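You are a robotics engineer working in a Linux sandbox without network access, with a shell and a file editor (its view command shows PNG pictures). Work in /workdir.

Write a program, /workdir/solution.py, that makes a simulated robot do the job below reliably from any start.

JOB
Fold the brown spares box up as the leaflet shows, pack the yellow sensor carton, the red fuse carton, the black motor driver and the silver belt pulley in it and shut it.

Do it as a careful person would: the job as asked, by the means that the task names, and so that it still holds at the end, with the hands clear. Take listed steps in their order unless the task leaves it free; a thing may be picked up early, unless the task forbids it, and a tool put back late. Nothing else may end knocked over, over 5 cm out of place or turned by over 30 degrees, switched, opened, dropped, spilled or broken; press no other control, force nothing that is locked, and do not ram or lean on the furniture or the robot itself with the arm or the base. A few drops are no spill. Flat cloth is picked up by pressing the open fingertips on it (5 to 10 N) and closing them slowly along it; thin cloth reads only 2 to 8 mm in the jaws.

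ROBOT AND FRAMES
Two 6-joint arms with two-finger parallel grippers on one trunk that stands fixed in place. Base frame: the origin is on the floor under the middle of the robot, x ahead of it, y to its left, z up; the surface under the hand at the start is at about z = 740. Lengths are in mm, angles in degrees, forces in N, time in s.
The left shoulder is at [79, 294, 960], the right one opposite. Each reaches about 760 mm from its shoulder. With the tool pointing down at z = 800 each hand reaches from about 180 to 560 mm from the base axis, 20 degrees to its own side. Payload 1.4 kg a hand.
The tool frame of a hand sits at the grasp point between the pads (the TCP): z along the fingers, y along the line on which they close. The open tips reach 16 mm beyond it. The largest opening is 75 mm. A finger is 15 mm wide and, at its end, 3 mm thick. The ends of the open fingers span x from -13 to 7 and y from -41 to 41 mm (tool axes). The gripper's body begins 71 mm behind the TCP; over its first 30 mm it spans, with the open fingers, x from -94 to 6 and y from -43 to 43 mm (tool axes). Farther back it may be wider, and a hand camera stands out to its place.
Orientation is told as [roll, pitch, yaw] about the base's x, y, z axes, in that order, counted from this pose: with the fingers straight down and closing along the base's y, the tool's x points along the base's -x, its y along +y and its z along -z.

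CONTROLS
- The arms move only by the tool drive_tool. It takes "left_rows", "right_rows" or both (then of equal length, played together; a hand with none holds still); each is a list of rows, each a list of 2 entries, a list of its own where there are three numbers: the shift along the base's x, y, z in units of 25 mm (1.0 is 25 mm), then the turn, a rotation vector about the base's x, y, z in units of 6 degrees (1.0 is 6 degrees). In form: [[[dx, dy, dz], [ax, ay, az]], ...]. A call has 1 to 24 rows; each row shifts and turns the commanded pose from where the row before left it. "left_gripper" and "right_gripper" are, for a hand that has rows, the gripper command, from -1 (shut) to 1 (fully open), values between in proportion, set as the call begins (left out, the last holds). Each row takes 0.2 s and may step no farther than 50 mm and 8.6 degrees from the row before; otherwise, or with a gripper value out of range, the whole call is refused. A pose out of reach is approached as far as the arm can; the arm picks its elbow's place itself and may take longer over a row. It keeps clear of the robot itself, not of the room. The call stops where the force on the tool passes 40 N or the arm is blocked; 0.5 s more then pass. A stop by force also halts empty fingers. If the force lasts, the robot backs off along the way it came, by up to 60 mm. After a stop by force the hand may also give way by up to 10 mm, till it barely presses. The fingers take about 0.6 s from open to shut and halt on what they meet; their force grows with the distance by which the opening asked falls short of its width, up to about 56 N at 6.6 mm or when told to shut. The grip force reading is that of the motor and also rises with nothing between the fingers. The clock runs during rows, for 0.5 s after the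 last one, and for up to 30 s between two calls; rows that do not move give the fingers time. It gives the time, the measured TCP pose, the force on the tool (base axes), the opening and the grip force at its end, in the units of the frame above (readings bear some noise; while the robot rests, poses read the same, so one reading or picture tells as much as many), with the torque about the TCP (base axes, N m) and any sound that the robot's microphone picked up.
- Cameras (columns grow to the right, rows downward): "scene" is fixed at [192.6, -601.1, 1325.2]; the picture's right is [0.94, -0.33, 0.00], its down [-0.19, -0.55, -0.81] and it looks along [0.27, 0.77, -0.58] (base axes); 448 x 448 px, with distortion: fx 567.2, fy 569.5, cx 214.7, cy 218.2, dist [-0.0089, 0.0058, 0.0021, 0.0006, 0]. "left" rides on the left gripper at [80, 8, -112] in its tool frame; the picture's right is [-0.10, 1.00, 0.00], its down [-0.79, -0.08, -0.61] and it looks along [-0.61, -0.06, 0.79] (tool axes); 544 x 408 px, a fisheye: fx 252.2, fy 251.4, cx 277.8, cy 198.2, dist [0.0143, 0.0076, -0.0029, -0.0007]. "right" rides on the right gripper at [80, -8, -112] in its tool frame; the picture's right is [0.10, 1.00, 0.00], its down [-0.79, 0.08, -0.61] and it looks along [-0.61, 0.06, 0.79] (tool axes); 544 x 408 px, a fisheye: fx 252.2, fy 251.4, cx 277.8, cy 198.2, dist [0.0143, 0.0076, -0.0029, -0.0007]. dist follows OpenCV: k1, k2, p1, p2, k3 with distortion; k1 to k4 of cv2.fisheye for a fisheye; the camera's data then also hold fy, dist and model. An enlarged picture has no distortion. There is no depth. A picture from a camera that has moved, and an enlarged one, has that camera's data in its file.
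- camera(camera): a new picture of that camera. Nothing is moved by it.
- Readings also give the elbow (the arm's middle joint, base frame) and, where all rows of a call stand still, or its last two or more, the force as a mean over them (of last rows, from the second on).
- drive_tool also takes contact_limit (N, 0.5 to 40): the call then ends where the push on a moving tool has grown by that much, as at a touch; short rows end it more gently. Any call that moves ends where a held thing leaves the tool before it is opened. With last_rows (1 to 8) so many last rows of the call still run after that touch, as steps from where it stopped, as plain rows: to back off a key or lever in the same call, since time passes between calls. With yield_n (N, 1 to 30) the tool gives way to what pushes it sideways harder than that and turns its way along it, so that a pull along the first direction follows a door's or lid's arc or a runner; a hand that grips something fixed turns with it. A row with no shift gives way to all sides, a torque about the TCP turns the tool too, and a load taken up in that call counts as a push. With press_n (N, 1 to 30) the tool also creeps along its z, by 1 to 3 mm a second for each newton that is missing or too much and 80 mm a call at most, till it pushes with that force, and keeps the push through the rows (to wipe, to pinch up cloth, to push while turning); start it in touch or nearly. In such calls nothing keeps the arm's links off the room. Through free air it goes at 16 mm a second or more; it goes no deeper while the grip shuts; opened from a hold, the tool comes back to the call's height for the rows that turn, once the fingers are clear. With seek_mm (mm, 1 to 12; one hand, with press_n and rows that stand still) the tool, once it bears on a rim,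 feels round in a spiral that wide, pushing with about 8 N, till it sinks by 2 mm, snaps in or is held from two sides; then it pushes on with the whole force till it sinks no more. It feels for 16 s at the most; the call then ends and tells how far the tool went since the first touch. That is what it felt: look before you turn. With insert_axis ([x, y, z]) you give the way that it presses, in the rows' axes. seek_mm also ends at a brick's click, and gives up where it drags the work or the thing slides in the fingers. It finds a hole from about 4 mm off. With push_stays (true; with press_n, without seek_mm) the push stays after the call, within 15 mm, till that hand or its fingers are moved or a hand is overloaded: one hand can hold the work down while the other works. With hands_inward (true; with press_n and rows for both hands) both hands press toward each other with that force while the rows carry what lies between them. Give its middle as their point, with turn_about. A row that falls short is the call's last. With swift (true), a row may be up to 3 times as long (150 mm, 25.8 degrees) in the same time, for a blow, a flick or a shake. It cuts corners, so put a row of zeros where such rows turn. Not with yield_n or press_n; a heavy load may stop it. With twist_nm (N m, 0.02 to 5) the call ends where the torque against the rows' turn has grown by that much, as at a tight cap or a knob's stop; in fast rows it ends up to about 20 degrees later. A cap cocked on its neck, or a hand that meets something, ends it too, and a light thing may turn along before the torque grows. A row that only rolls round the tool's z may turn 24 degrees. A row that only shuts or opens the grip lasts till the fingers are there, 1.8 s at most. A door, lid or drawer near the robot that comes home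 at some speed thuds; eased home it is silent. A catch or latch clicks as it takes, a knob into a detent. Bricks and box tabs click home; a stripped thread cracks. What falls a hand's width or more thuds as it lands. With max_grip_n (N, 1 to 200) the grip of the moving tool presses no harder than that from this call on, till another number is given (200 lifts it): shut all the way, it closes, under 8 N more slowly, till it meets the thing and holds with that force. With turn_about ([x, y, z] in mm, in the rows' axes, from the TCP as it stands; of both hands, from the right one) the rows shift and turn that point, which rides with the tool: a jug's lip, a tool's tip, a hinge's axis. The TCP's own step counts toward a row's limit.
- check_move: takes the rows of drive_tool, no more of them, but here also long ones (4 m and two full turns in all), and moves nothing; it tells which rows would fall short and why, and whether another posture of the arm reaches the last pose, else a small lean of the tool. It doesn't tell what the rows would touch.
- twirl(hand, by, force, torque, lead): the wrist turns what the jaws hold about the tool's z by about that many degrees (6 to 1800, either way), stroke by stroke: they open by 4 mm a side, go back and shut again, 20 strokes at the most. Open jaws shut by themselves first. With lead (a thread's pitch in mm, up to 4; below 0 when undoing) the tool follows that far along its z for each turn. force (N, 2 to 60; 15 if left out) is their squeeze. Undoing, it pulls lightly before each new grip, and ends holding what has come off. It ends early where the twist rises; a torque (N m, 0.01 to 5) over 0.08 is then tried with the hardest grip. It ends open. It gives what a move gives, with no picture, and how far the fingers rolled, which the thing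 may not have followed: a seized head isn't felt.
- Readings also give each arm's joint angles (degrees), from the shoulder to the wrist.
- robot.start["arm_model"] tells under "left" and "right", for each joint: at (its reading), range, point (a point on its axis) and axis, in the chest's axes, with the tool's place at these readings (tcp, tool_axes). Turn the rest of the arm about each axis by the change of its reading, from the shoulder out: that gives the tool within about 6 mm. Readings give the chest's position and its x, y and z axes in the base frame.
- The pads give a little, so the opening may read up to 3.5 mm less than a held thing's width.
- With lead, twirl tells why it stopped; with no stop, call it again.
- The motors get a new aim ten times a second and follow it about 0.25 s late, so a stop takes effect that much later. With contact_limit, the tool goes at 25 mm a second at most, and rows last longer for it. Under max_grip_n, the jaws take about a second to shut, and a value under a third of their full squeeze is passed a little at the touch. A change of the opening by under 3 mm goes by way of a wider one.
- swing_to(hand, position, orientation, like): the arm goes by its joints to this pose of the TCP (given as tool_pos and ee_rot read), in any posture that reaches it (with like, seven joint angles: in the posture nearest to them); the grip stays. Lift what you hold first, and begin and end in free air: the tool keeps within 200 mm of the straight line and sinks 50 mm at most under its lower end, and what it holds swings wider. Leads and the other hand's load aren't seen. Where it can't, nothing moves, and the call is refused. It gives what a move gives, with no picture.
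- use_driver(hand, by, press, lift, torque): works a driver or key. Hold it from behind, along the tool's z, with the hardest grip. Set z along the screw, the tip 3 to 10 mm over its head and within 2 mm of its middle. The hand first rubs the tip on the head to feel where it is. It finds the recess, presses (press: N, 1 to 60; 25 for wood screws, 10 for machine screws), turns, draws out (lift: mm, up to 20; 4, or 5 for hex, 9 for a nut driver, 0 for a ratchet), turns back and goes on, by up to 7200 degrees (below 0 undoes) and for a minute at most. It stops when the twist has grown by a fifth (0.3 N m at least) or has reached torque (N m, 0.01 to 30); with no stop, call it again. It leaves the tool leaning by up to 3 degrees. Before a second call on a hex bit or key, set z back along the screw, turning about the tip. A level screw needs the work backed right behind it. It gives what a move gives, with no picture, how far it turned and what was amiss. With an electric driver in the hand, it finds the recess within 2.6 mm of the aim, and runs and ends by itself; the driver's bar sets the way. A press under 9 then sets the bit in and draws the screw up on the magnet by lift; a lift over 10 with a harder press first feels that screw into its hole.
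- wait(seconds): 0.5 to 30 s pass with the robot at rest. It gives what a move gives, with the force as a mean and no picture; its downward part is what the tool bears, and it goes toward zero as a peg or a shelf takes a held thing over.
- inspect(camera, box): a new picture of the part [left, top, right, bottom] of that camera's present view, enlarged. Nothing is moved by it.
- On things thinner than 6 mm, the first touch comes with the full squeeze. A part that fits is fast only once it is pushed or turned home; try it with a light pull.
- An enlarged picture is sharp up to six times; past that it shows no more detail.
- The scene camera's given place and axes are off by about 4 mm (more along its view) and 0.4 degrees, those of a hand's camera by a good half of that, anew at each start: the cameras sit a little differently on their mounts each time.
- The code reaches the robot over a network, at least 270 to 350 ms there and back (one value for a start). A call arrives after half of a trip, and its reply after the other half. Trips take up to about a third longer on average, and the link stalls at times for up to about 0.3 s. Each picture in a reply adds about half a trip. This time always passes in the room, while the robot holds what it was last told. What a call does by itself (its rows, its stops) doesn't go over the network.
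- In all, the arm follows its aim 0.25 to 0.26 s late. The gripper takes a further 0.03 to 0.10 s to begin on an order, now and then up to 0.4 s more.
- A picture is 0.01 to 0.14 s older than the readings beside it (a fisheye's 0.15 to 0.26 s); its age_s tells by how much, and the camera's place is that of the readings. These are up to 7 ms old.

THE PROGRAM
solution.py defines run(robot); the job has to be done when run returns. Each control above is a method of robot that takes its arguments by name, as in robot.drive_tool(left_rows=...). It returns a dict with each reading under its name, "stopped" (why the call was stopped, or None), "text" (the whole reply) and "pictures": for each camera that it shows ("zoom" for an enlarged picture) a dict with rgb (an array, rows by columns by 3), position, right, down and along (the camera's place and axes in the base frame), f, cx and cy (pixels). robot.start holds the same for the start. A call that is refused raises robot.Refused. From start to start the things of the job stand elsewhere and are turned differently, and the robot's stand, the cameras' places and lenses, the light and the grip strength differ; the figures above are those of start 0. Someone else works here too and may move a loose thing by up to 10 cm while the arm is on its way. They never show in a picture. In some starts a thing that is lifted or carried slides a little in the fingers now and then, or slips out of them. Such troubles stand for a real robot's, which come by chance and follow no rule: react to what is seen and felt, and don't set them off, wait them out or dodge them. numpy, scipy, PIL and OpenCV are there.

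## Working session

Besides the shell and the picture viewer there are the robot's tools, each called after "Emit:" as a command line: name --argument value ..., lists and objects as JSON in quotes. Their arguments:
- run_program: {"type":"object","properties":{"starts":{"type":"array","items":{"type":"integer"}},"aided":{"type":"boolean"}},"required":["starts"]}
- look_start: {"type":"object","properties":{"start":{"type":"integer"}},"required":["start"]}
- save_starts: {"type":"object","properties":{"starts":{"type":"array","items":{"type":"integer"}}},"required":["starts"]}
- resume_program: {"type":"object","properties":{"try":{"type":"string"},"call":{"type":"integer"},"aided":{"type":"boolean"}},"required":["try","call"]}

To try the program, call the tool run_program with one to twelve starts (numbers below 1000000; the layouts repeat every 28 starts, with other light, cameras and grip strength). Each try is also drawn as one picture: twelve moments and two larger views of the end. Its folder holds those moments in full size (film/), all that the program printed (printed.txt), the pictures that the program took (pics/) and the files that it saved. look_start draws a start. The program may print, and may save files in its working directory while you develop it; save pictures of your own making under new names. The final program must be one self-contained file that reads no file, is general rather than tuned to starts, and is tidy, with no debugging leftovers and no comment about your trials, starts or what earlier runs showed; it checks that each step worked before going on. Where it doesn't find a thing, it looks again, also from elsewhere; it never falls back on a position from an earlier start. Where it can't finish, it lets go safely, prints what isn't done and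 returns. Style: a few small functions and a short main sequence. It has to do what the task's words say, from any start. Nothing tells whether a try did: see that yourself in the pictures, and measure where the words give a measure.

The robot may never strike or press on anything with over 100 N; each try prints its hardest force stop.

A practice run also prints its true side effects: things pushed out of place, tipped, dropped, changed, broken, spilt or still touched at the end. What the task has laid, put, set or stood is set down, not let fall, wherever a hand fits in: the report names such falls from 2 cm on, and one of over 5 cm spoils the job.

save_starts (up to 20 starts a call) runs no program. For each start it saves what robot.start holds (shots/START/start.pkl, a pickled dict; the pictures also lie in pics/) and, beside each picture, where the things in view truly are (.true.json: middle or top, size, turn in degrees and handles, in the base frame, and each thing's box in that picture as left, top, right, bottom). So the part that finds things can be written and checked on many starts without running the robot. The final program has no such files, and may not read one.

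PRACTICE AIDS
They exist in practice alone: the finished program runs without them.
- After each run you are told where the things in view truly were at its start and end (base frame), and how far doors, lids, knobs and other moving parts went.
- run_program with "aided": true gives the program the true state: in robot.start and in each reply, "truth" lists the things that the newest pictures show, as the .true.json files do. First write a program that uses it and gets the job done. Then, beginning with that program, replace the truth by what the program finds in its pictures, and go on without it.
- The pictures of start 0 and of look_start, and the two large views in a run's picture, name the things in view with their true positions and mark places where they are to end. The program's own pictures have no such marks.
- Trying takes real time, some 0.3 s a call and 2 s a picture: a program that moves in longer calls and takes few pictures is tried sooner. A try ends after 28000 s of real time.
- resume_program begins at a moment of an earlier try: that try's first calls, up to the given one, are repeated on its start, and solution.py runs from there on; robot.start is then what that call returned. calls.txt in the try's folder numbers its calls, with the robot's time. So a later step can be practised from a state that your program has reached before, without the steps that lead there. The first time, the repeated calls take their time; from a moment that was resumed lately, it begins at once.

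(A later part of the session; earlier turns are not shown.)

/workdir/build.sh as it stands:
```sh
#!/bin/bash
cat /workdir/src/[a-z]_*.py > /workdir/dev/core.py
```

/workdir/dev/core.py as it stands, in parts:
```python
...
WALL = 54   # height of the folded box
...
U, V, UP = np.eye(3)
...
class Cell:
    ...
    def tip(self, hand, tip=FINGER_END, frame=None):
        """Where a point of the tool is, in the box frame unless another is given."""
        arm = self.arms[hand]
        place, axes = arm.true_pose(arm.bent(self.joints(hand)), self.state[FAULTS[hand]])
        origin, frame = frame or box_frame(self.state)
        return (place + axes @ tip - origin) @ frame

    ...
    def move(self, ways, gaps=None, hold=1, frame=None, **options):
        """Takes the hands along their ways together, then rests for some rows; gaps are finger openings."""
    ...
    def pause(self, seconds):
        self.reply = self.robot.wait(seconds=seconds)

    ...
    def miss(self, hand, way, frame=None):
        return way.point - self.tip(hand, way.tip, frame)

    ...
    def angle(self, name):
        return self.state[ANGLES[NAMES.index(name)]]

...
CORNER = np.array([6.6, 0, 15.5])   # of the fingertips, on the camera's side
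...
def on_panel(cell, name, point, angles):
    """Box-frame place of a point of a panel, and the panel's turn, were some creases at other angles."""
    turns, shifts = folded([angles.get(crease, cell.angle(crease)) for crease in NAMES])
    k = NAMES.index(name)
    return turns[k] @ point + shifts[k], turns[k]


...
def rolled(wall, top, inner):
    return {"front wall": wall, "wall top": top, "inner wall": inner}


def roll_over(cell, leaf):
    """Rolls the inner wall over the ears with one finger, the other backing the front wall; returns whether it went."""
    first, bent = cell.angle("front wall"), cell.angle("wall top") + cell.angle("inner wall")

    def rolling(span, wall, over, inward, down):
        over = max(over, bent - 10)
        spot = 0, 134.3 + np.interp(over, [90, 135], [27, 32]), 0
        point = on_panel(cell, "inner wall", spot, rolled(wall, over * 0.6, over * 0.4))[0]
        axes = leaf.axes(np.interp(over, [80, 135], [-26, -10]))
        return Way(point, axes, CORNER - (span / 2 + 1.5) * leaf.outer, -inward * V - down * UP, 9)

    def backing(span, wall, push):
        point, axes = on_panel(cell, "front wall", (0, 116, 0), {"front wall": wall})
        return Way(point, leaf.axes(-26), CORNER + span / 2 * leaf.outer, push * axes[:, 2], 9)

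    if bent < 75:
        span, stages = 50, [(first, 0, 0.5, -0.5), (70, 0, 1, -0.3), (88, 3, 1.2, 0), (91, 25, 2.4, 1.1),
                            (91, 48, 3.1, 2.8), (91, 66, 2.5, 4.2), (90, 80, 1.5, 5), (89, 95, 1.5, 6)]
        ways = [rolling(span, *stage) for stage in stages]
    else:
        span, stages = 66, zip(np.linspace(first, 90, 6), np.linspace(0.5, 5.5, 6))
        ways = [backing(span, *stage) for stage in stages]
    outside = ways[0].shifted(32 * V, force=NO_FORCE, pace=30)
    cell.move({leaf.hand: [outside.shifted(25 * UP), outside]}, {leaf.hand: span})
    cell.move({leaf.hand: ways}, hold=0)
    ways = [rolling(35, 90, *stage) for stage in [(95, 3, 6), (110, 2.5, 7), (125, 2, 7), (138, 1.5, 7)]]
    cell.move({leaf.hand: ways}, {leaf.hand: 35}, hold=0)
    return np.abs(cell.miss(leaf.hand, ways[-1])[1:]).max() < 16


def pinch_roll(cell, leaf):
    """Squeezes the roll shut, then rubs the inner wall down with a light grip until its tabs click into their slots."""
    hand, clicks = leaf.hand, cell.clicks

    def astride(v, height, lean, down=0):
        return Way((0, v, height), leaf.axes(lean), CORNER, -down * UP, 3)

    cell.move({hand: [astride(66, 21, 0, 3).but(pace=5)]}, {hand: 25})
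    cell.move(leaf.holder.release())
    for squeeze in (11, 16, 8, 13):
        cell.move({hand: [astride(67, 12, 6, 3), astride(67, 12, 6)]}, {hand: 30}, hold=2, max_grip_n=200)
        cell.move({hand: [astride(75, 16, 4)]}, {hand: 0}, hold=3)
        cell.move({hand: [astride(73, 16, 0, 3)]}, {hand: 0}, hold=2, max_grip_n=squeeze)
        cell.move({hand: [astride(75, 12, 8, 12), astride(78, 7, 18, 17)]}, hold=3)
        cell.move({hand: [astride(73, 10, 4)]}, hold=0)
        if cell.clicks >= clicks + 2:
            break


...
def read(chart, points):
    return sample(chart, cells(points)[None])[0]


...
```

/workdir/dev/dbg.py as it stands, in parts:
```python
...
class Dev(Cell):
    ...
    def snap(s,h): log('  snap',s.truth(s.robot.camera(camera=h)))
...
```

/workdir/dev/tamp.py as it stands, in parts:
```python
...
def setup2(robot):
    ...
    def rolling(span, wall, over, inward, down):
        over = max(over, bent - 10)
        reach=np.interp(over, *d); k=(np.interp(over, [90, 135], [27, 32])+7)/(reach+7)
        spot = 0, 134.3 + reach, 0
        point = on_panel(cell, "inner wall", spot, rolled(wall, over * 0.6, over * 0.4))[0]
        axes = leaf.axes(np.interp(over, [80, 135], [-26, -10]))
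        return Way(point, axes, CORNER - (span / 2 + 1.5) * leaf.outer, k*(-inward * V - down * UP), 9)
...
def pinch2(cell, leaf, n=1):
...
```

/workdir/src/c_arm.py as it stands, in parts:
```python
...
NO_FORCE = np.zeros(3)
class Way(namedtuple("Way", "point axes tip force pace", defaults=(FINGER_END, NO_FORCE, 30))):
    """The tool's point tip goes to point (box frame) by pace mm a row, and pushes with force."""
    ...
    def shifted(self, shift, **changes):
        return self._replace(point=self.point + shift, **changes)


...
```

```bash
cd /workdir && cat dev/last_test_solution.py; echo ------; cat dev/dbg.py; echo ------; cat src/d_cell.py; echo -----; cat src/h_main.py; cat dev/full_solution.py
```

```text
import sys; sys.path.insert(0,'/workdir/dev')
from tamp import *
def run(robot):
    c,leaf=setup2(robot)
    roll2(c,leaf,([110,138],[13,32]),[(95,3,6),(110,2.5,7),(125,2,7),(138,1.5,7)])
    pinch2(c,leaf)
------
import pickle, time, re, numpy as np, cv2
from core import *
import core
np.set_printoptions(precision=1,suppress=True,linewidth=200)
def log(*a):
    with open('log.txt','a') as f: print(*a,file=f)
def I(v): return '('+','.join('%d'%round(x) for x in v)+')'
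def overlay(view,state,path=None,scale=1.5):
    im=cv2.resize(view.lens['rgb'][...,::-1],None,fx=scale,fy=scale)
    for y in view.pixels(placed(state,RIM[0],RIM[2])[0]): cv2.circle(im,tuple(int(c) for c in (y+.5)*scale),0,(255,255,0),-1)
    if path: cv2.imwrite(path,im)
    return im
def short(n): return ''.join(w[0] for w in n.replace('right','near').replace('left','far').replace('lid wing','g').replace('wing','g').replace('lid flap','flap').split()).upper()
class Dev(Cell):
    trace=False; n=0
    def truth(s,r):
        t=r.get('truth') or []; last=s.__dict__.setdefault('last',{}); out=[]
        for x in t:
            if 'now' in x and 'spares' in x['name']:
                k=short(x['name'][17:])
                if abs(x['now']-last.get(k,0))>1.9: last[k]=x['now']; out.append('%s=%.0f'%(k,x['now']))
            elif x['name']=='brown spares box':
                p=np.array([*x['centre'],(x['yaw']%360)-180,x['tilt']])
                if np.abs(p-last.get('pose',0)).max()>1.9: last['pose']=p; out.append(I(p))
        return ' '.join(out)
    def move(s,ways,gaps=None,hold=1,frame=None,**kw):
        if s.trace and len(ways)==1:
            (h,ws),=ways.items()
            if len(ws)>s.trace:
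                for i in range(0,len(ws),s.trace): s.move({h:ws[i:i+s.trace]},gaps,0,frame)
                return
        try: Cell.move(s,ways,gaps,hold,frame,**kw)
        except Trouble as e:
            log('TROUBLE',e,[l[:200] for l in s.reply['text'].split('\n') if 'short' in l]); raise
        o,F=frame or box_frame(s.state); o2,F2=box_frame(s.state)
        snd=[]
        log('t%.0f'%s.reply['t'],*['%s%se%s%s'%(h[0],I(w[-1].point),I(s.tip(h,w[-1].tip,frame)-w[-1].point),(' g%.2g'%s.gap(h) if .5<s.gap(h)<74 else '')+(' b%.1f'%s.borne(h) if s.arms[h].spring.any() else '')) for h,w in ways.items() if len(w)],s.truth(s.reply),*snd)
    def drive(s,paths,*a):
        ends={h:(within_rows(s.arms[h].command,p)[:24] or [s.arms[h].command])[-1] for h,p in paths.items()}
        starts={h:s.arms[h].command for h in paths}; q0={h:s.joints(h) for h in HANDS}
        try: r=Cell.drive(s,paths,*a)
        finally:
            if 'short by' in s.reply['text'] or 'passed its limit' in (s.reply['stopped'] or ''):
                log('SHORT call',s.robot.n,[l[:500] for l in s.reply['text'].split('\n') if 'short' in l or 'limit' in l])
                for h in HANDS: log('   ',h,'q0',I(q0[h]),'q',I(s.joints(h)),'pos',I(s.reading(h)[0]),'F',I(s.reply[h+'_force']))
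                for h,p in paths.items():
                    q=q0[h]; out=[]
                    for e in [starts[h]]+within_rows(starts[h],p)[:24]:
                        q=s.arms[h].inverse(*e,q); out.append(I(e[0])+(I(q) if q is not None else '-'))
                    log('   rows',h,*out)
            st=s.reply['stopped'] or ''
            for h,e in ends.items():
                if s.arms[h].spring.any() or st:
                    p,R=s.reading(h); q=s.arms[h].inverse(*e,s.joints(h))
                    with open('stretch.txt','a') as f: print('t%.0f'%s.reply['t'],h[0],'%.0f %.1f'%(np.linalg.norm(e[0]-p),np.linalg.norm(turn_of(e[1]@R.T))),None if q is None else I(q-s.joints(h)),I(s.joints(h)),I(s.reply[h+'_force']),len(paths[h]),st[:60],file=f)
        if s.reply['stopped']: log('[blocked]' if 'blocked' in s.reply['stopped'] else '[left tool]')
        for l in s.reply['text'].split('\n'):
            if re.search('sound|heard|click|thud',l): log('SOUND',l[:150],[k for k in s.reply if 'sound' in k])
        return r
    def obstacle(s,paths):
        o=Cell.obstacle(s,paths)
        if o: log('OBSTACLE',o)
        return o
    def update(s,hand,view,guess,leeway):
        b=s.state.copy(); Cell.update(s,hand,view,guess,leeway); s.n+=1
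        overlay(view,s.state,'pics/fit%03d.jpg'%s.n)
        log(' L%d'%s.n,hand[0],view.agreeing,I(s.state[POSE]),*['%s=%.0f'%(short(n),a) for n,a,o in zip(NAMES,s.state[ANGLES],s.__dict__.setdefault('seen',np.zeros(len(NAMES)))) if abs(a-o)>1.9]); s.seen=s.state[ANGLES].copy()
        return view
    def zoom(s,pt=(0,0,20),half=170):
        o,F=box_frame(s.state); pic=s.scene; d=o+F@pt-pic['position']; z=d@pic['along']
        x=d@pic['right']/z*pic['f']+pic['cx']; y=d@pic['down']/z*pic['f']+pic['cy']; k=half/z*pic['f']
        r=s.robot.inspect(camera='scene',box=[int(max(0,x-k)),int(max(0,y-k)),int(min(448,x+k)),int(min(448,y+k))]); log('  zoom',s.truth(r))
    def borne(self, hand):
        arm = self.arms[hand]
        return (arm.joints + arm.spring - self.joints(hand)) * SERVO @ arm.spring / (arm.spring * SERVO @ arm.spring)
    def snap(s,h): log('  snap',s.truth(s.robot.camera(camera=h)))
    def keep(s,name):
        s.ncalls=s.robot.n
        pickle.dump({k:v for k,v in s.__dict__.items() if k not in('robot','reply')},open(name+'.pkl','wb')); log('KEEP',name,'call',s.robot.n)
class Count:
    def __init__(s,r): s.r=r; s.n=0; s.start=r.start; s.Refused=r.Refused
    def __getattr__(s,k):
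        def f(**kw):
            out=getattr(s.r,k)(**kw); s.n+=1; return out
        return f
def cell_for(robot,path=None,n0=0):
    robot=Count(robot)
    import os; os.makedirs('pics',exist_ok=True)
    if path is None:
        c=Dev(robot); c.scene={k:v for k,v in robot.start['pictures']['scene'].items() if k!='rgb'}; return c
    import glob; r,n=path.split('/'); r=r if '_' in r else r+'_*'
    c=Dev.__new__(Dev); c.__dict__.update(pickle.load(open(glob.glob(f'/workdir/runs/{r}/{n}.pkl')[0],'rb'))); c.robot=robot; c.reply=robot.start; c.n=0; c.trace=False; c.clicks=0; c.carried=None; [a.__dict__.setdefault('adrift',False) for a in c.arms.values()]; [a.limits.__setitem__((2,0),LEAST_ELBOW) for a in c.arms.values()]; robot.n=getattr(c,'ncalls',n0)
    return c
def true_tip(c,h,tip):
    """tip place from the hand's picture, the box taken as known"""
    keep=c.state.copy(),c.doubt.copy()
    view=View(c.robot.camera(camera=h)['pictures'][h],c.arms[h].cast)
    c.doubt=np.eye(len(c.state))*1e-4; c.forget(FAULTS[h][REMAINDER],0,[15,15,15,5,5,5])
    best=None
    for dz in (0,10,20):
        for dx in (-10,0,10):
            g=c.state.copy(); g[FAULTS[h][REMAINDER]]=[dx,0,dz,0,0,0]; f=c.fit(h,view,g,0)
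            if best is None or f.agreeing>best.agreeing: best=f
    c.aim_camera(h,view,best.state); c.n+=1; overlay(view,best.state,'pics/fit%03d.jpg'%c.n)
    p,R=c.arms[h].true_pose(c.joints(h),best.state[FAULTS[h]]); o,F=box_frame(c.state)
    out='cam%d %s rem%s'%(best.agreeing,I((p+R@tip-o)@F),best.state[FAULTS[h][REMAINDER]].round(1))
    c.state,c.doubt=keep
    return out
def play(c,h):
    """true less read joint angles from the hand's picture, beyond the model, and the gravity loads"""
    keep=c.state.copy(),c.doubt.copy(); arm=c.arms[h]
    view=View(c.robot.camera(camera=h)['pictures'][h],arm.cast)
    c.doubt=np.eye(len(c.state))*1e-4; c.forget(FAULTS[h][REMAINDER],0,[1.5,1.5,1.5,.1,.1,.1]); k=FAULTS[h][:6]; c.forget(k,c.state[k],[.3,.4,.4,6,6,3])
    best=None
    for a in (0,3,-3,6):
        for b in (0,3,-3):
            g=c.state.copy(); g[k[3]]+=a; g[k[4]]+=b; f=c.fit(h,view,g,0)
            if best is None or f.agreeing>best.agreeing: best=f
    q=c.joints(h); place,axes,rates,piv=arm.forward(q); m=place-axes@[44,0,100]
    loads=np.array([np.cross(m-piv[j],-0.0118*UP)@rates[3:,j] for j in (3,4,5)])
    out=best.agreeing,(best.state-keep[0])[k],loads,q-arm.joints
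    c.state,c.doubt=keep
    return out
core.print=lambda *a: log('PRINT',*a)
def items(r):
    return ' '.join('%s%s'%(x['name'][:3],I([*x['centre'],x['yaw'],x.get('tilt',0)])) for x in r.get('truth') or [] if x['name'] in PARTS)
_watch=Table.watch
def watch(s,views):
    b={k:v.copy() for k,v in s.parts.items()}; _watch(s,views)
    log('  W',*['%s%s'%(k[:3],I(v)) for k,v in s.parts.items() if k not in b or np.abs(v-b[k])[:2].max()>2])
Table.watch=watch
_truth=Dev.truth
def truth2(s,r):
    out=_truth(s,r); last=s.last
    for x in r.get('truth') or []:
        if x['name'] in PARTS:
            p=np.array([*x['centre'],x['yaw'],x.get('tilt',0)])
            if np.abs(p-last.get(x['name'],0)).max()>1.9: last[x['name']]=p; out+=' '+x['name'][:3]+I(p)
    return out
Dev.truth=truth2
def full(robot,path=None,first=0,last=99):
    c=cell_for(robot,path)
    try:
        if not hasattr(c,'table'): c.table=attempt(c,survey); c.keep('s')
        for k,(name,stage,*step) in enumerate(job(c.table)):
            if first<=k<=last:
                log('STEP',k,name)
                attempt(c,*step,room=stage and (c.table,stage)); c.zoom(); c.keep('k%d'%k)
        stand_by(c)
    except (Trouble,robot.Refused) as e: log('GAVE UP',e)
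    return c
------


# ---------------------------------------------------------------------------- robot and box together

FAULTS = {"left": np.arange(31), "right": np.arange(31, 62)}
POSE = np.arange(62, 65)
ANGLES = np.arange(65, 65 + len(NAMES))
BASE_FRAME = np.array([0, 0, TABLE]), np.eye(3)
AWAY_FROM = {"other arm": {"left": -2.5 * U, "right": 2.5 * U}, "robot's body": both(4 * V)}

Fit = namedtuple("Fit", "state doubt agreeing strain")


def box_frame(state):
    x, y, yaw = state[POSE]
    return np.array([x, y, TABLE]), turn(UP * yaw)


def placed(state, points, owners):
    """Base-frame places of points of the flat blank, and the panels' turns and shifts."""
    origin, frame = box_frame(state)
    turns, shifts = folded(state[ANGLES])
    turns, shifts = frame @ turns, shifts @ frame.T + origin
    return np.einsum("nij,nj->ni", turns[owners], points) + shifts[owners], turns, shifts


def box_shape(view, state):
    return view.shape(placed(state, CONTOUR[0], CONTOUR[2])[0], CONTOUR[2])


def overlap(view, state):
    """Card-coloured less mat-coloured pixels within the box's outline."""
    return float((box_shape(view, state) * view.tone).sum())


def rim_contrast(view, state, name):
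    """How well the picture shows the free rim of a panel, and of what it carries, where the state has it."""
    panel = PANELS[name]
    use = CARRIED_BY[RIM[2], NAMES.index(name)] & (RIM[0] @ panel.outward > panel.hinge + 5)
    points, turns, _ = placed(state, RIM[0][use], RIM[2][use])
    turns = turns[RIM[2][use]]
    normals = np.einsum("nij,nj->ni", turns, RIM[1][use])
    facing = np.abs((unit(view.place - points) * turns[:, :, 2]).sum(1))
    contrast = view.contrast(*view.across(points, normals, np.cross(turns[:, :, 2], normals))[:2])
    return (contrast * np.clip(facing / 0.25, 0.5, 1)).mean()


def climb(score, start, steps):
    """Pattern search for the highest score."""
    best, top = start, score(start)
    for size in (1, 0.5, 0.25, 0.125):
        for _ in range(12):
            trials = [best + sign * size * step for step in steps for sign in (1, -1)]
            scores = [score(trial) for trial in trials]
            if max(scores) <= top:
                break
            best, top = trials[int(np.argmax(scores))], max(scores)
    return best, top


def rim_gaps(view, state, reach):
    """Misses of the box's visible rim, and their rates per camera shift and turn and per box state."""
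    points, turns, shifts = placed(state, RIM[0], RIM[2])
    normals, faces = np.einsum("nij,nj->ni", turns[RIM[2]], RIM[1]), turns[RIM[2], :, 2]
    sight = view.place - points
    points = points - faces * (np.sign((sight * normals).sum(1) * (sight * faces).sum(1)) * CARD / 2)[:, None]
    pixels, outward, slopes = view.across(points, normals, np.cross(faces, normals))
    beyond = sample(box_shape(view, state), (pixels + 5 * outward)[:, None] / 2, cv2.INTER_NEAREST)[:, 0]
    gaps, found = view.card_edges(pixels, outward, reach)
    use = found & (beyond == 0)
    points, slopes = points[use], slopes[use]
    hinges = np.einsum("kij,kj->ki", turns, HINGES) + shifts
    swings = np.cross(np.einsum("kij,kj->ki", turns, HINGE_AXES), points[:, None] - hinges)
    by_angle = np.einsum("nki,ni->nk", swings, slopes) * CARRIED_BY[RIM[2][use]] * RAD
    by_yaw = np.cross(points - box_frame(state)[0], slopes)[:, 2] * RAD
    by_camera = -np.c_[slopes, np.cross(points - view.place, slopes) * RAD]
    return gaps[use], by_camera, np.c_[slopes[:, :2], by_yaw, by_angle]


class Cell:
    """The robot, with one running estimate of its arms' faults, the box's pose and its crease angles."""

    def __init__(self, robot):
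        self.robot, self.reply, self.clicks, self.carried = robot, robot.start, 0, None
        self.arms = {hand: Arm(hand, robot.start) for hand in HANDS}
        self.state = np.r_[FAULT_MEAN, FAULT_MEAN, 350, 50, 0, np.zeros(len(NAMES))]
        self.doubt = np.diag(np.r_[FAULT_SPREAD, FAULT_SPREAD, 200, 200, 90, np.full(len(NAMES), 0.01)] ** 2)
        for hand in HANDS:
            self.resume(hand)

    def joints(self, hand):
        return np.array(self.reply[hand + "_joint angles"])[JOINTS]

    def reading(self, hand):
        """The tool's place and axes as the robot reads them."""
        roll, pitch, yaw = self.reply[hand + "_ee_rot"]
        axes = turn(UP * yaw) @ turn(V * pitch) @ turn(U * roll) @ DOWNWARD
        return np.array(self.reply[hand + "_tool_pos"], float), axes

    def gap(self, hand):
        return self.reply[hand + "_finger_gap"]

    def tip(self, hand, tip=FINGER_END, frame=None):
        """Where a point of the tool is, in the box frame unless another is given."""
        arm = self.arms[hand]
        place, axes = arm.true_pose(arm.bent(self.joints(hand)), self.state[FAULTS[hand]])
        origin, frame = frame or box_frame(self.state)
        return (place + axes @ tip - origin) @ frame

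    def resume(self, hand, command=None):
        """Goes on from where the arm is."""
        arm = self.arms[hand]
        arm.joints, arm.lag, arm.spring = self.joints(hand), np.zeros(6), np.zeros(6)
        arm.command, arm.adrift = command or self.reading(hand), False
        arm.goal = *arm.true_pose(arm.joints, self.state[FAULTS[hand]]), np.zeros(3)

    def in_step(self, paths, hold=0):
        """The paths from the present commands on, row by row and equally long, and that length."""
        starts = {hand: self.arms[hand].command for hand in paths}
        paths = {hand: [starts[hand]] + within_rows(starts[hand], path) for hand, path in paths.items()}
        count = max(map(len, paths.values())) + hold
        return {hand: (path + path[-1:] * count)[:count] for hand, path in paths.items()}, count

    def obstacle(self, paths):
        """What of the robot the arms would meet on their paths, or None."""
        paths, count = self.in_step(paths)
< truncated lines 286-383 >
...nd, position=place.tolist(), orientation=(euler / RAD).tolist())
        self.resume(hand, (place, axes))

    def angle(self, name):
        return self.state[ANGLES[NAMES.index(name)]]

    def expect(self, name, angle, spread=6.0):
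        """Notes that a crease has been worked and should now stand near this angle."""
        index = ANGLES[NAMES.index(name)]
        self.forget([index], [angle], [spread])

    def forget(self, indices, values, spreads):
        self.state[indices] = values
        self.doubt[indices, :] = self.doubt[:, indices] = 0
        self.doubt[indices, indices] = np.square(spreads)

    def aim_camera(self, hand, view, state):
        """Sets the view's camera pose; returns its shift and turn per unit of each fault."""
        arm, joints = self.arms[hand], self.joints(hand)
        mount = np.median(arm.mounts, axis=0) if arm.mounts else np.zeros(6)
        place, axes = arm.forward(joints)[:2]
        effects = arm.fault_effects(joints)
        error = effects @ state[FAULTS[hand]]
        axes = turn(error[3:]) @ axes
        stalk = axes @ (MOUNTS[hand][0] + mount[:3])
        view.place, view.axes = place + error[:3] + stalk, axes @ turn(mount[3:]) @ MOUNTS[hand][1]
        return np.r_[effects[:3] - skew(stalk) @ effects[3:] * RAD, effects[3:]]

    def view(self, hand):
        arm = self.arms[hand]
        view = View(self.robot.camera(camera=hand)["pictures"][hand], arm.cast)
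        arm.cast = view.cast
        if not arm.goal[2].any():
            arm.trim += 0.25 * np.clip(arm.joints - self.joints(hand), -1, 1)
        if len(arm.mounts) < 5 and self.gap(hand) > 74.5:
            arm.mounts.append(camera_mount(hand, view))
        self.forget(FAULTS[hand][REMAINDER], 0, FAULT_SPREAD[REMAINDER])
        self.aim_camera(hand, view, self.state)
        return view

    def fit(self, hand, view, guess, leeway):
        """The estimate that fits the box's rim in a view, if the box may have moved by leeway."""
        doubt, state = self.doubt.copy(), guess.copy()
        doubt[POSE, POSE] += np.square([leeway, leeway, leeway / 3])
        stiffness = np.linalg.inv(doubt)
        for reach in (24, 16, 10, 6, 4, 3, 3):
            by_fault = self.aim_camera(hand, view, state)
            gaps, by_camera, by_box = rim_gaps(view, state, reach)
            slopes = np.zeros((len(gaps), len(state)))
            slopes[:, FAULTS[hand]], slopes[:, POSE[0]:] = by_camera @ by_fault, by_box
            step, total = robust_step(slopes, gaps, max(0.5, reach / 5), stiffness, self.state - state, looseness=6)
            state += step
        change, agreeing = state - self.state, int((np.abs(gaps - slopes @ step) < 1).sum())
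        return Fit(state, np.linalg.inv(total), agreeing, change @ stiffness @ change)

    def update(self, hand, view, guess, leeway):
        """Takes a view into the estimate and notes in it how many rim points agree."""
        fit = self.fit(hand, view, self.state, leeway)
        if fit.strain > 15 or np.abs(guess - fit.state)[POSE].max() > 8:
            others = self.fit(hand, view, guess, leeway), self.fit(hand, view, guess, 80)
            fit = max(zip((fit, *others), (0, 0, 12)), key=lambda f: f[0].agreeing / 3 - f[0].strain - f[1])[0]
        view.agreeing = fit.agreeing if fit.agreeing >= 30 and fit.strain < 60 else 0
        if view.agreeing:
            self.state, self.doubt = fit.state, fit.doubt
        self.aim_camera(hand, view, self.state)
        return view

    def choose(self, view, shapes):
        """Takes on the one of some sets of crease angles that fits a view best."""
        def score(shape):
            state = self.state.copy()
            state[ANGLES[[NAMES.index(name) for name in shape]]] = list(shape.values())
            return rim_contrast(view, state, next(iter(shape))) + overlap(view, state) / 1000

        for name, angle in max(shapes, key=score).items():
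            self.expect(name, angle, 4)

    def look(self, hand, creases=(), leeway=1.0, shapes=()):
        """Finds the box anew in a hand's picture, with no trust in the named creases, or in one of some shapes."""
        view, axes = self.view(hand), np.eye(len(self.state))
        for name in creases:
            self.choose(view, [{name: angle} for angle in range(-60 if name.endswith(" ear") else 0, 121, 3)])
        if shapes:
            self.choose(view, shapes)
        guess, _ = climb(lambda s: overlap(view, s) - 4 * np.linalg.norm((s - self.state)[POSE] * [1, 1, 3]),
                         self.state, axes[POSE] * [[24], [24], [8]])
        return self.update(hand, view, guess, leeway)

    def find_blank(self, hand):
        """Searches a hand's picture for the flat blank, wherever it lies."""
        view, axes = self.view(hand), np.eye(len(self.state))
        seeds = []
        for yaw in range(-180, 180, 30):
            for y in (-150, 50, 250):
                seed = self.state.copy()
                seed[POSE] = 340, y, yaw
                seeds.append(climb(lambda s: overlap(view, s), seed, axes[POSE] * [[60], [60], [20]]))
        guess = max(seeds, key=lambda seed: seed[1])[0]
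        self.forget(POSE, guess[POSE], [40, 40, 15])
        return self.update(hand, view, guess, 0)
-----


# ---------------------------------------------------------------------------- making room

# Where the box is best worked on (x, y, yaw), how far off that will do, and where fingers must find the mat
Stage = namedtuple("Stage", "ideal leeway landings")
FOR_FAR_SIDE = Stage((375, 65, 0), (9, 30, 5), [(151, 10, 0), (-44, -26, 0)])
FOR_WALLS = Stage((398, 45, 0), (6, 24, 4), [(-151, -10, 0), (0, 199, 0), (0, -170, 0)])
FOR_FLAPS = Stage((402, 100, 0), (11, 30, 5), [(139, -215, 0), (-139, -215, 0), (0, -328, 0)])
FOR_LID = Stage((386, 35, 0), (16, 24, 5), [(-80, 70, 0), (-80, -70, 0)])
WHILE_PACKING = FOR_LID._replace(leeway=(30, 50, 10))
STAGES = FOR_FAR_SIDE, FOR_WALLS, FOR_FLAPS, FOR_LID
DRAG_SPOTS = {"left": [("inner wall", 0, 160), ("inner wall", 60, 160), ("inner wall", -60, 160),
                       ("far front ear", 110, 100), ("near front ear", -110, 100), ("floor", 0, 35)],
              "right": [("flap", 0, -290), ("flap", 50, -285), ("flap", -50, -285), ("far wing", 100, -220),
                        ("near wing", -100, -220), ("lid", 0, -215), ("lid", 45, -165), ("back wall", 0, -105)]}


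def box_outline(cell):
    """The card's rim as it is folded now, in the box frame."""
    turns, shifts = folded(cell.state[ANGLES])
    return np.einsum("nij,nj->ni", turns[CONTOUR[2]], CONTOUR[0]) + shifts[CONTOUR[2]]


def work_pose(cell, table, stage):
    """The best pose of the box for a stage; its present one if that is nearly as good."""
    outline = box_outline(cell)

    def cost(pose):
        room = np.r_[read(table.room, laid(stage.landings, pose)), read(table.to_fixtures, laid(outline, pose)).min()]
        return np.square(np.r_[(pose - stage.ideal) / stage.leeway, np.maximum(16 - room, 0) / 4]).sum()

    shifts = product(np.arange(-2, 2.1, 0.5), np.arange(-2, 2.1, 0.2), [0])
    poses = [stage.ideal + np.array(shift) * stage.leeway for shift in shifts]
    best, now = min(poses, key=cost), cell.state[POSE]
    return best if cost(now) > cost(best) + 2 else now


def swept(cell, stage, target):
    """Points that the card and the fingers come to while the box goes to a pose and is worked on there."""
    card = [laid(box_outline(cell), pose) for pose in np.linspace(cell.state[POSE], target, 5)[1:]]
    return np.vstack([*card, laid(np.multiply(stage.landings, 1.06), target)])


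def drag(cell, table, hand, poses):
    """The path of the handiest spot that lies flat, as the box goes through some poses, and a stance to follow it."""
    paths = [np.array([laid([u, v, CARD], pose) - TABLE * UP for pose in poses])
             for panel, u, v in DRAG_SPOTS[hand] if all(cell.angle(name) < 15 for name in lineage(panel))]
    paths.sort(key=lambda path: -min(path[:, 0].min(), 235) - 5 * min(read(table.room, path).min(), 8))
    for path, (azimuth, pitch) in product(paths, [(90, 10), (120, 18), (150, 26)]):
        axes = stance(azimuth * OWN_SIDE[hand], pitch)
        if all(cell.reaches(hand, Way(point + height * UP, axes, CORNER), 10) for point in path for height in (0, 75)):
            return path, axes
    raise Trouble(f"the {hand} hand finds no spot by which to slide the box")


def slide(cell, table, target):
    """Drags the card to a pose under two fingertips."""
    paths, down = {}, {}
    for hand in HANDS:
        paths[hand], axes = drag(cell, table, hand, np.linspace(cell.state[POSE], target, 7))
        down[hand] = press_ways(paths[hand][0], axes, 8)
    cell.travel(down, both(0))
    along, up = {}, {}
    for hand, (*_, press) in down.items():
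        path = paths[hand] - (cell.miss(hand, press, BASE_FRAME)[2] + 1) * UP
        along[hand] = [press.but(point=b, force=press.force + 3.6 * (b - a) / (np.linalg.norm(b - a) + 0.5), pace=20)
                       for a, b in zip(path[[0, *range(6)]], path)]
        end = press.but(point=path[-1])
        up[hand] = [end, end.but(force=NO_FORCE), end.shifted(75 * UP, force=NO_FORCE)]
    cell.travel(along)
    cell.travel(up)
    cell.forget(POSE, target, [15, 15, 5])


def make_room(cell, table, stage):
    """Lays aside the parts that are in a stage's way, and slides the box to where both hands can work round it."""
    fixed = set()
    for _ in range(10):
        stand_by(cell)
        table.watch([cell.look("left", leeway=8), cell.look("right")])
        target = work_pose(cell, table, stage)
        to_zone = distances(covered(swept(cell, stage, target)))
        in_way = [name for name in table.parts.keys() - fixed
                  if read(to_zone, table.footprint(name)).min() < 10 and not is_inside(cell, table, name, 95)]
        if in_way:
            zone = covered(np.vstack([swept(cell, s, work_pose(cell, table, s)) for s in STAGES]))
            fixed.update(name for name in sorted(in_way) if not park(cell, table, name, zone))
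        elif np.array_equal(target, cell.state[POSE]):
            return
        else:
            slide(cell, table, target)


# ---------------------------------------------------------------------------- the job

def go_home(cell):
    pending = set(HANDS)
    for hand in HANDS * 2:
        with suppress(cell.robot.Refused):
            if hand in pending:
                cell.swing(hand, (320, 30 + 160 * OWN_SIDE[hand], 170), stance(180 - 10 * OWN_SIDE[hand]))
                pending.remove(hand)


def survey(cell):
    """Finds the blank, the parts and the free mat."""
    go_home(cell)
    views = [cell.find_blank("left"), cell.look("right")]
    for hand, way in LOOKOUTS[4:]:
        if not any(view.agreeing for view in views):
            cell.travel({hand: [way], OTHER[hand]: [aside(OTHER[hand])]}, hold=2)
            views.append(cell.find_blank(hand))
    if not any(view.agreeing for view in views):
        raise Trouble("the blank is not to be seen")
    cell.travel({hand: [Way((440, 40 + 180 * OWN_SIDE[hand], 140), stance(180, 25))] for hand in HANDS}, hold=2)
    return Table(cell, views + [cell.look(hand) for hand in HANDS])


def nudge(cell, hand, shifts, force=0):
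    """Moves a hand slowly by the first of some shifts that it can make."""
    for shift in shifts:
        place, axes, _ = cell.arms[hand].goal
        with suppress(Trouble):
            return cell.travel({hand: [Way(place - BASE_FRAME[0] + shift, axes, (0, 0, 0), -force * UP, 10)]}, hold=2)


def rise(cell, hand):
    """Takes a hand straight up, or back along its fingers, till it is above the box; returns whether it is."""
    for _ in range(3):
        way_up = max(105 - cell.tip(hand)[2], 30)
        nudge(cell, hand, [way_up * UP, -way_up * cell.arms[hand].goal[1][:, 2]])
        if cell.tip(hand)[2] > 85:
            return True
        cell.resume(hand)
    return False


def put_back(cell):
    """Returns the carried part to where it was taken up, or else lowers it where it is."""
    grasp, pose = cell.carried
    with suppress(Trouble):
        if rise(cell, grasp.hand):
            cell.travel({grasp.hand: [grasp.over(pose, CARRYING_HEIGHT)]})
            set_down(cell, grasp, pose)
    if cell.carried:
        cell.resume(grasp.hand)
        nudge(cell, grasp.hand, [(8 - cell.tip(grasp.hand, GRIP)[2]) * UP], force=2)
    cell.carried = None


def let_go(cell):
    """Eases off, puts back what is carried, opens the fingers and takes both hands up and clear."""
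    for hand in HANDS:
        cell.resume(hand, cell.arms[hand].command)
        nudge(cell, hand, [np.zeros(3)])
    if cell.carried:
        put_back(cell)
    with suppress(Trouble):
        cell.move({}, {hand: min(cell.gap(hand) + 14, 75) for hand in HANDS}, hold=3, max_grip_n=200)
    for hand in [hand for hand in HANDS if rise(cell, hand)]:
        with suppress(Trouble):
            cell.travel({hand: [aside(hand)]})
    go_home(cell)
    with suppress(Trouble):
        cell.move({}, both(75), hold=3)


def attempt(cell, step, *args, room=None):
    """Does a step, after making room for it; after trouble it lets go, looks at the box and tries again."""
    for tries_left in range(3, -1, -1):
        try:
            if room:
                make_room(cell, *room)
            return step(cell, *args)
        except (Trouble, cell.robot.Refused) as trouble:
            print("Trouble:", trouble)
            let_go(cell)
            if not tries_left:
                raise
            for hand in HANDS:
                cell.look(hand, leeway=15)


def job(table):
    """The steps in the leaflet's order: what each achieves, where the box lies for it, and how it is done."""
    return [("far side wall up", FOR_FAR_SIDE, raise_side, 1),
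            ("near side wall up", FOR_WALLS, raise_side, -1),
            ("front ears in", FOR_WALLS, turn_ears_in, "front"),
            ("back ears in", FOR_WALLS, turn_ears_in, "back"),
            ("front wall rolled over", FOR_WALLS, raise_front),
            ("near wing up", FOR_FLAPS, raise_wing, -1),
            ("far wing up", FOR_FLAPS, raise_wing, 1),
            ("flap up", FOR_FLAPS, raise_flap),
            *[(name + " packed", WHILE_PACKING if k else FOR_LID, pack, table, name) for k, name in enumerate(PARTS)],
            ("parts checked", WHILE_PACKING, check_packing, table),
            ("lid shut", None, shut_lid),
            ("hands clear", None, stand_by)]


def run(robot):
    cell, steps = Cell(robot), job(None)
    try:
        table = attempt(cell, survey)
        steps = job(table)
        while steps:
            _, stage, *step = steps[0]
            attempt(cell, *step, room=stage and (table, stage))
            print("Done:", steps.pop(0)[0])
    except (Trouble, robot.Refused):
        print("Not done:", ", ".join(step[0] for step in steps))
import sys; sys.path.insert(0,'/workdir/dev')
from dbg import *
def run(robot): full(robot)
```

```bash
cd /workdir && cat runs/126_start26/log.txt | cut -c1-260 | tail -60
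```

```text
  snap (395,52,741,-1,0) NS=84 WT=28 FS=82 FW=34 red(585,293,750,-3,0) bla(311,368,749,2,0) sil(596,-191,750,51,0)
  snap 
 L1 l 236 (393,44,-2) FW=31 WT=37 NBE=102
t572 l(0,165,43)e(-5,7,-9) g50 
t576 l(0,69,71)e(-4,0,-6) g50 b0.7 WT=30 FW=90 NFE=91 FFE=92
t578 l(0,64,68)e(-5,-3,-7) g50 b0.5 WT=50 FW=91 IW=4 FFE=98 NFE=100
t579 l(0,60,64)e(-5,0,-4) g50 b0.7 WT=54 IW=6 NFE=102
t580 l(0,59,61)e(-5,0,-1) g50 b0.9 
t582 l(0,59,57)e(-4,-1,4) g50 b1.0 IW=10 FFE=100
t583 l(0,58,56)e(-4,0,2) g35 b1.0 WT=64 FS=84
t584 l(0,58,52)e(-4,-1,6) g35 b1.1 
t586 l(0,50,42)e(-5,7,15) g35 b1.7 WT=67 IW=12
t588 l(0,47,30)e(-5,10,26) g35 b2.5 WT=70
t589 l(0,66,21)e(-5,5,32) g25 b5.2 WT=86 IW=9 NS=90 FS=89
t593 r(0,-155,115)e(-9,-6,-11) WT=91
t596 l(0,67,12)e(-2,3,38) g29 (397,49,741,-1,0) WT=93 NS=92 FS=91
t598 l(0,75,16)e(5,-11,33) (403,50,741,-1,0) WT=97 IW=2 NFE=95 FFE=98
t600 l(0,73,16)e(5,-10,36) b5.7 
SHORT call 359 ['stopped in row 6 (left hand): the force on the tool passed its limit at 40 N (the readings are from after the stop); the commanded pose is now the measured one']
    left q0 (27,32,104,30,97,25) q (34,39,92,44,112,28) pos (408,118,810) F (1,-2,6)
    right q0 (31,27,96,52,78,-54) q (31,27,96,52,78,-54) pos (382,-109,865) F (0,1,-1)
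   rows left (398,131,772)(27,35,107,26,97,25) (387,133,753)(29,40,105,29,102,27) (380,133,742)(31,43,103,31,104,29) (379,128,734)(32,46,100,34,107,30) (379,122,723)(34,50,96,36,109,32)
TROUBLE stopped in row 6 (left hand): the force on the tool passed its limit at 40 N (the readings are from after the stop); the commanded pose is now the measured one []
```

```bash
cd /workdir && cat >> dev/tamp.py <<'EOF'
def roll3(cell, leaf, tamp, slide, wait=0):
    first = cell.angle("front wall")
    def pushing(span, wall, top, inner, reach, inward, down):
        point = on_panel(cell, "inner wall", (0, 134.3 + reach, 0), rolled(wall, top, inner))[0]
        axes = leaf.axes(np.interp(top + inner, [80, 135], [-26, -10]))
        return Way(point, axes, CORNER - (span / 2 + 1.5) * leaf.outer, -inward * V - down * UP, 9)
    span, stages = 50, [(first, 0,0,14, 0.5, -0.5), (70, 0,0,14, 1, -0.3), (88, 3,0,14, 1.4, 0), (91, 25,0,14, 4, 1.9),
                            (91, 48,0,14, 5.2, 4.8), (91, 66,0,14, 4.2, 8)]
    ways = [pushing(span, *stage) for stage in stages]
    outside = ways[0].shifted(32 * V, force=NO_FORCE, pace=30)
    cell.move({leaf.hand: [outside.shifted(25 * UP), outside]}, {leaf.hand: span})
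    cell.move({leaf.hand: ways}, hold=0)
    cell.trace=1
    cell.move({leaf.hand: [pushing(50,*s) for s in tamp]}, hold=0)
    if wait: cell.pause(wait); cell.snap('left')
    cell.move({leaf.hand: [pushing(50,*s) for s in slide]}, hold=0)
    ways = [pushing(35, 90, o*.6,o*.4,np.interp(o, [90, 135], [27, 32]),i,d) for o,i,d in [(95, 3, 6), (110, 2.5, 7), (125, 2, 7), (138, 1.5, 7)][1:]]
    cell.move({leaf.hand: ways}, {leaf.hand: 35}, hold=0)
    cell.trace=0
    return np.abs(cell.miss(leaf.hand, ways[-1])[1:]).max() < 16
EOF
cat > solution.py <<'EOF'
import sys; sys.path.insert(0,'/workdir/dev')
from tamp import *
def run(robot):
    c,leaf=setup2(robot)
    if roll3(c,leaf,[(91,80,0,14,4,13),(91,90,0,14,4,17),(91,95,0,14,4,21)],[(91,90,0,14,4,12),(91,90,0,16,6,7),(91,90,0,22,8,6),(91,90,5,28,8,6),(91,90,10,30,6,7)],3):
        pinch2(c,leaf,2)
EOF
sed -n '/^class Arm/,$p' src/c_arm.py | sed -n '1,200p' | grep -n "def commands" -A42
```

```text
92:    def commands(self, ways, origin, frame, faults, lean=np.zeros(3)):
93-        """Poses to command, one a row, so that the tool follows ways given in a frame, turned further by lean."""
94-        poses = []
95-        for way in ways:
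96-            place, axes, force = self.goal
97-            tip = np.array(way.tip, float)
98-            start, end, push = place + axes @ tip, origin + frame @ way.point, frame @ way.force
99-            spin = turn_of(turn(lean) @ frame @ way.axes @ axes.T)
100-            count = 1 + int(max(np.linalg.norm(end - start) / way.pace, np.linalg.norm(spin) / 7,
101-                                np.linalg.norm((push - force) / [2, 2, 5])))
102-            for part in np.arange(1, count + 1) / count:
103-                tilted = turn(spin * part) @ axes
104-                self.goal = start + (end - start) * part - tilted @ tip, tilted, force + (push - force) * part
105-                poses.append(self.settings(*self.goal[:2], tip, self.goal[2], faults))
106-        return poses
107-
108-
109-def between(start, end, part):
110-    return start[0] + (end[0] - start[0]) * part, turn(turn_of(end[1] @ start[1].T) * part) @ start[1]
111-
112-
113-def within_rows(start, poses):
114-    """The poses, with more between those that lie farther apart than a row may step."""
115-    path = []
116-    for a, b in zip([start] + poses, poses):
117-        count = int(max(np.linalg.norm(b[0] - a[0]) / 49, np.linalg.norm(turn_of(b[1] @ a[1].T)) / 8.5)) + 1
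118-        path += [between(a, b, part) for part in np.arange(1, count + 1) / count]
119-    return path
120-
121-
122-def rows_of(path):
123-    """Rows of drive_tool that lead from the first pose of a path through the others."""
124-    return [[((b[0] - a[0]) / 25).tolist(), (turn_of(b[1] @ a[1].T) / 6).tolist()] for a, b in zip(path, path[1:])]
```

Emit:
resume_program --try "117_start26" --call 382 --aided true

```text
start 26: the program ran to its end; ended at 613 s after 43 calls; force stops 0; side effects: spares box front is still touched; spares box inner is still touched; picture: runs/127_start26/film.png
truly, at the start (base frame, mm): brown spares box middle [337.0, 22.0, 741.0], turned 163.0 degrees; yellow sensor carton middle [505.0, 258.0, 750.0], turned -53.0 degrees; brown spares box inside top [337.0, 20.0, 743.0], turned 163.0 degrees; red fuse carton middle [547.0, 163.0, 750.0], turned -76.0 degrees; black motor driver middle [511.0, -3.0, 749.0], turned -82.0 degrees; silver belt pulley middle [545.0, -115.0, 750.0], turned 52.0 degrees; brown spares box back wall middle [307.0, -76.0, 741.0], turned to -0.0 degrees (shut 90.0, open 0.0); brown spares box right back ear middle [202.0, -43.0, 741.0], turned to 0.0 degrees (shut 90.0, open 0.0); brown spares box lid middle [278.0, -168.0, 741.0], turned to 0.0 degrees (shut 90.0, open 0.0); brown spares box right lid wing middle [182.0, -142.0, 741.0], turned to 0.0 degrees (shut 90.0, open 0.0); brown spares box right front ear middle [263.0, 152.0, 741.0], turned to -0.0 degrees (shut 90.0, open 0.0); brown spares box right side middle [232.0, 54.0, 741.0], turned to -0.0 degrees (shut 90.0, open 0.0); brown spares box left back ear middle [411.0, -108.0, 741.0], turned to 0.0 degrees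 (shut 90.0, open 0.0); brown spares box left lid wing middle [371.0, -201.0, 741.0], turned to 0.0 degrees (shut 90.0, open 0.0); brown spares box wall top middle [376.0, 147.0, 741.0], turned to -0.0 degrees (shut 90.0, open 0.0); brown spares box inner wall middle [385.0, 174.0, 741.0], turned to -0.0 degrees (shut 90.0, open 0.0)
truly, at the end (base frame, mm): brown spares box middle [398.0, 49.0, 741.0], turned 178.0 degrees; yellow sensor carton middle [505.0, 258.0, 750.0], turned -53.0 degrees; brown spares box inside top [398.0, 48.0, 743.0], turned 178.0 degrees; red fuse carton middle [585.0, 293.0, 750.0], turned -3.0 degrees; black motor driver middle [311.0, 368.0, 749.0], turned 2.0 degrees; silver belt pulley middle [596.0, -191.0, 750.0], turned 51.0 degrees; brown spares box front wall middle [401.0, 126.0, 767.0], turned to 90.5 degrees (shut 90.0, open 0.0); brown spares box inner wall middle [401.0, 119.0, 768.0], turned to 100.7 degrees (shut 90.0, open 0.0); brown spares box wall top middle [401.0, 122.0, 793.0], turned to 79.7 degrees (shut 90.0, open 0.0); brown spares box left front ear middle [456.0, 121.0, 768.0], turned to 90.0 degrees (shut 90.0, open 0.0); brown spares box right front ear middle [346.0, 124.0, 767.0], turned to 90.0 degrees (shut 90.0, open 0.0); brown spares box left side middle [483.0, 47.0, 767.0], turned to 88.7 degrees (shut 90.0, open 0.0); brown spares box right side middle [314.0, 52.0, 767.0], turned to 89.3 degrees (shut 90.0, open 0.0); brown spares box lid middle [392.0, -150.0, 742.0], turned to -0.1 degrees (shut 90.0, open 0.0); brown spares box back wall middle [395.0, -53.0, 742.0], turned to 0.0 degrees (shut 90.0, open 0.0); brown spares box right back ear middle [340.0, -16.0, 767.0], turned to 101.2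 degrees (shut 90.0, open 0.0)
truly, parts that move: brown spares box back wall turns from 90 (shut) to 0 (open) degrees: -0 at the start, -0 to 1.2 on the way, 0 at the end; brown spares box right back ear turns from 90 (shut) to 0 (open) degrees: 0 at the start, 0 to 101.9 on the way, 101.2 at the end; brown spares box lid turns from 90 (shut) to 0 (open) degrees: 0 at the start, -0.1 to 0 on the way, -0.1 at the end; brown spares box right lid wing turns from 90 (shut) to 0 (open) degrees: 0 at the start, 0 to 0 on the way, 0 at the end; brown spares box right front ear turns from 90 (shut) to 0 (open) degrees: -0 at the start, -0 to 104.7 on the way, 90 at the end; brown spares box right side turns from 90 (shut) to 0 (open) degrees: -0 at the start, -0 to 90.6 on the way, 89.3 at the end; brown spares box left back ear turns from 90 (shut) to 0 (open) degrees: 0 at the start, 0 to 93.2 on the way, 93.2 at the end; brown spares box left lid wing turns from 90 (shut) to 0 (open) degrees: 0 at the start, 0 to 0 on the way, 0 at the end
```

```bash
cd /workdir && cat runs/127_start26/log.txt | cut -c1-200
```

```text
  snap (395,52,741,-1,0) NS=84 WT=28 FS=82 FW=34 red(585,293,750,-3,0) bla(311,368,749,2,0) sil(596,-191,750,51,0)
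  snap 
 L1 l 236 (393,44,-2) FW=31 WT=37 NBE=102
t572 l(0,171,37)e(-5,6,-9) g50 
t577 l(0,57,62)e(-6,2,-2) g50 b0.9 WT=55 FW=92 IW=8 NFE=103 FFE=100
t578 l(0,56,57)e(-6,3,3) g51 b1.0 IW=12
t580 l(0,55,53)e(-6,1,7) g51 b1.1 WT=60
t581 l(0,55,52)e(-7,0,5) g51 b1.0 WT=64 FS=84
  snap WT=72 FFE=103 NS=86
t587 l(0,55,53)e(-5,2,3) g50 b1.0 WT=75 IW=10 FS=86
t588 l(0,53,53)e(-6,4,2) g50 b1.1 
t590 l(0,47,53)e(-4,-7,1) g50 b0.7 WT=78
t591 l(0,41,51)e(-4,-14,2) g50 b0.5 IW=12 NS=88
t593 l(0,39,48)e(-3,-12,1) g50 b0.5 IW=18 FS=88
t594 l(0,43,46)e(-2,-4,-8) g35 b0.4 WT=98 FFE=93 NFE=93 NS=91 FS=91
t596 l(0,44,38)e(-2,-6,-4) g35 b0.6 IW=27
t597 l(0,47,30)e(-2,-9,-5) g35 b0.5 IW=38
t600 l(0,66,21)e(-2,-3,-4) g23 b0.4 IW=60 FFE=90 NFE=90
t604 r(0,-155,115)e(-8,-7,-12) FW=89
t606 l(0,67,12)e(-1,1,-5) g30 (395,57,742,-2,0) IW=62
t609 l(0,75,16)e(2,-6,-4) g8.5 (397,49,743,-2,1) IW=111 WT=69 FS=88
t610 l(0,73,16)e(2,1,-7) g9.2 b-0.1 (396,54,741,-2,0)
SOUND heard: click, click []
t613 l(0,78,7)e(3,-5,1) g18 b0.9 (398,49,741,-2,0) IW=101 WT=80
```

```bash
cd /workdir && python3 - <<'EOF'
s=open('src/e_fold.py').read()
a=s.index('def roll_over'); b=s.index('def pinch_roll')
new='''def rolling(cell, leaf, span, wall, over, reach, inward, down):
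    """The way of the inner finger as it pushes on the inner wall, at a reach from its crease."""
    over = max(over, cell.angle("wall top") + cell.angle("inner wall") - 10)
    point = on_panel(cell, "inner wall", (0, 134.3 + reach, 0), rolled(wall, over * 0.6, over * 0.4))[0]
    axes = leaf.axes(np.interp(over, [80, 135], [-26, -10]))
    return Way(point, axes, CORNER - (span / 2 + 1.5) * leaf.outer, -inward * V - down * UP, 9)


def push_from_outside(cell, hand, ways, span):
    outside = ways[0].shifted(32 * V, force=NO_FORCE, pace=30)
    cell.move({hand: [outside.shifted(25 * UP), outside]}, {hand: span})
    cell.move({hand: ways}, hold=0)


def lay_top_on_ears(cell, leaf):
    """Stands the front wall up and pushes close to its top, so that ears which stick up give way before the card."""
    stages = [(cell.angle("front wall"), 0, 27, 0.5, -0.5), (70, 0, 23, 1, -0.3), (88, 3, 16, 1.4, 0),
              (91, 25, 15, 4, 1.9), (91, 48, 15, 5.2, 4.8), (91, 68, 15, 4.2, 8), (91, 85, 15, 4, 12)]
    push_from_outside(cell, leaf.hand, [rolling(cell, leaf, 50, *stage) for stage in stages], 50)
    for down in 16, 20, 22:
        way = rolling(cell, leaf, 50, 91, 95, 15, 4, down)
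        if cell.tip(leaf.hand, way.tip)[2] < WALL:
            break
        cell.move({leaf.hand: [way]}, hold=8)
    cell.move({leaf.hand: [rolling(cell, leaf, 50, 91, 90, *stage) for stage in [(16, 4, 7), (26, 5, 5.5)]]}, hold=0)


def stand_up_again(cell, leaf):
    """Stands a front wall that has sprung back up with the outer finger, its roll between the jaws."""
    ways = []
    for wall, push in np.linspace((cell.angle("front wall"), 0.5), (90, 5.5), 6):
        point, axes = on_panel(cell, "front wall", (0, 116, 0), {"front wall": wall})
        ways.append(Way(point, leaf.axes(-26), CORNER + 33 * leaf.outer, push * axes[:, 2], 9))
    push_from_outside(cell, leaf.hand, ways, 66)


def roll_over(cell, leaf):
    """Rolls the inner wall over the ears with one finger; returns whether it went."""
    if cell.angle("wall top") + cell.angle("inner wall") < 75:
        lay_top_on_ears(cell, leaf)
    else:
        stand_up_again(cell, leaf)
    stages = (95, 27.5, 3, 6), (110, 29, 2.5, 7), (125, 31, 2, 7), (138, 32, 1.5, 7)
    ways = [rolling(cell, leaf, 35, 90, *stage) for stage in stages]
    cell.move({leaf.hand: ways}, {leaf.hand: 35}, hold=0)
    return np.abs(cell.miss(leaf.hand, ways[-1])[1:]).max() < 16


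'''
open('src/e_fold.py','w').write(s[:a]+new+s[b:])
EOF
./build.sh; grep -n "^WALL\|WALL *=" dev/core.py | head; grep -n "def rolling\|def push_from\|def stand_up" dev/core.py
cat > solution.py <<'EOF'
import sys; sys.path.insert(0,'/workdir/dev')
from tamp import *
def run(robot):
    c,leaf=setup2(robot)
    if roll_over(c,leaf):
        pinch2(c,leaf,2)
EOF
sed -n '/def move/,/def travel/p' src/d_cell.py
```

```text
18:WALL = 54   # height of the folded box
1036:def rolling(cell, leaf, span, wall, over, reach, inward, down):
1044:def push_from_outside(cell, hand, ways, span):
1063:def stand_up_again(cell, leaf):
    def move(self, ways, gaps=None, hold=1, frame=None, **options):
        """Takes the hands along their ways together, then rests for some rows; gaps are finger openings."""
        frame, gaps = frame or box_frame(self.state), gaps or {}
        arms, paths = self.plan({hand: ways.get(hand, []) for hand in HANDS if hand in ways or hand in gaps}, frame)
        self.arms.update(arms)
        while any(paths.values()) or hold:
            paths, hold = self.drive(paths, gaps, hold, options), 0
        for hand, arm in arms.items():
            if arm.adrift and not arm.spring.any() and self.tip(hand)[2] > WALL + 8:
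                self.resume(hand, arm.forward(self.joints(hand) + arm.lag + arm.trim)[:2])

    def travel(self, ways, gaps=None, **options):
```

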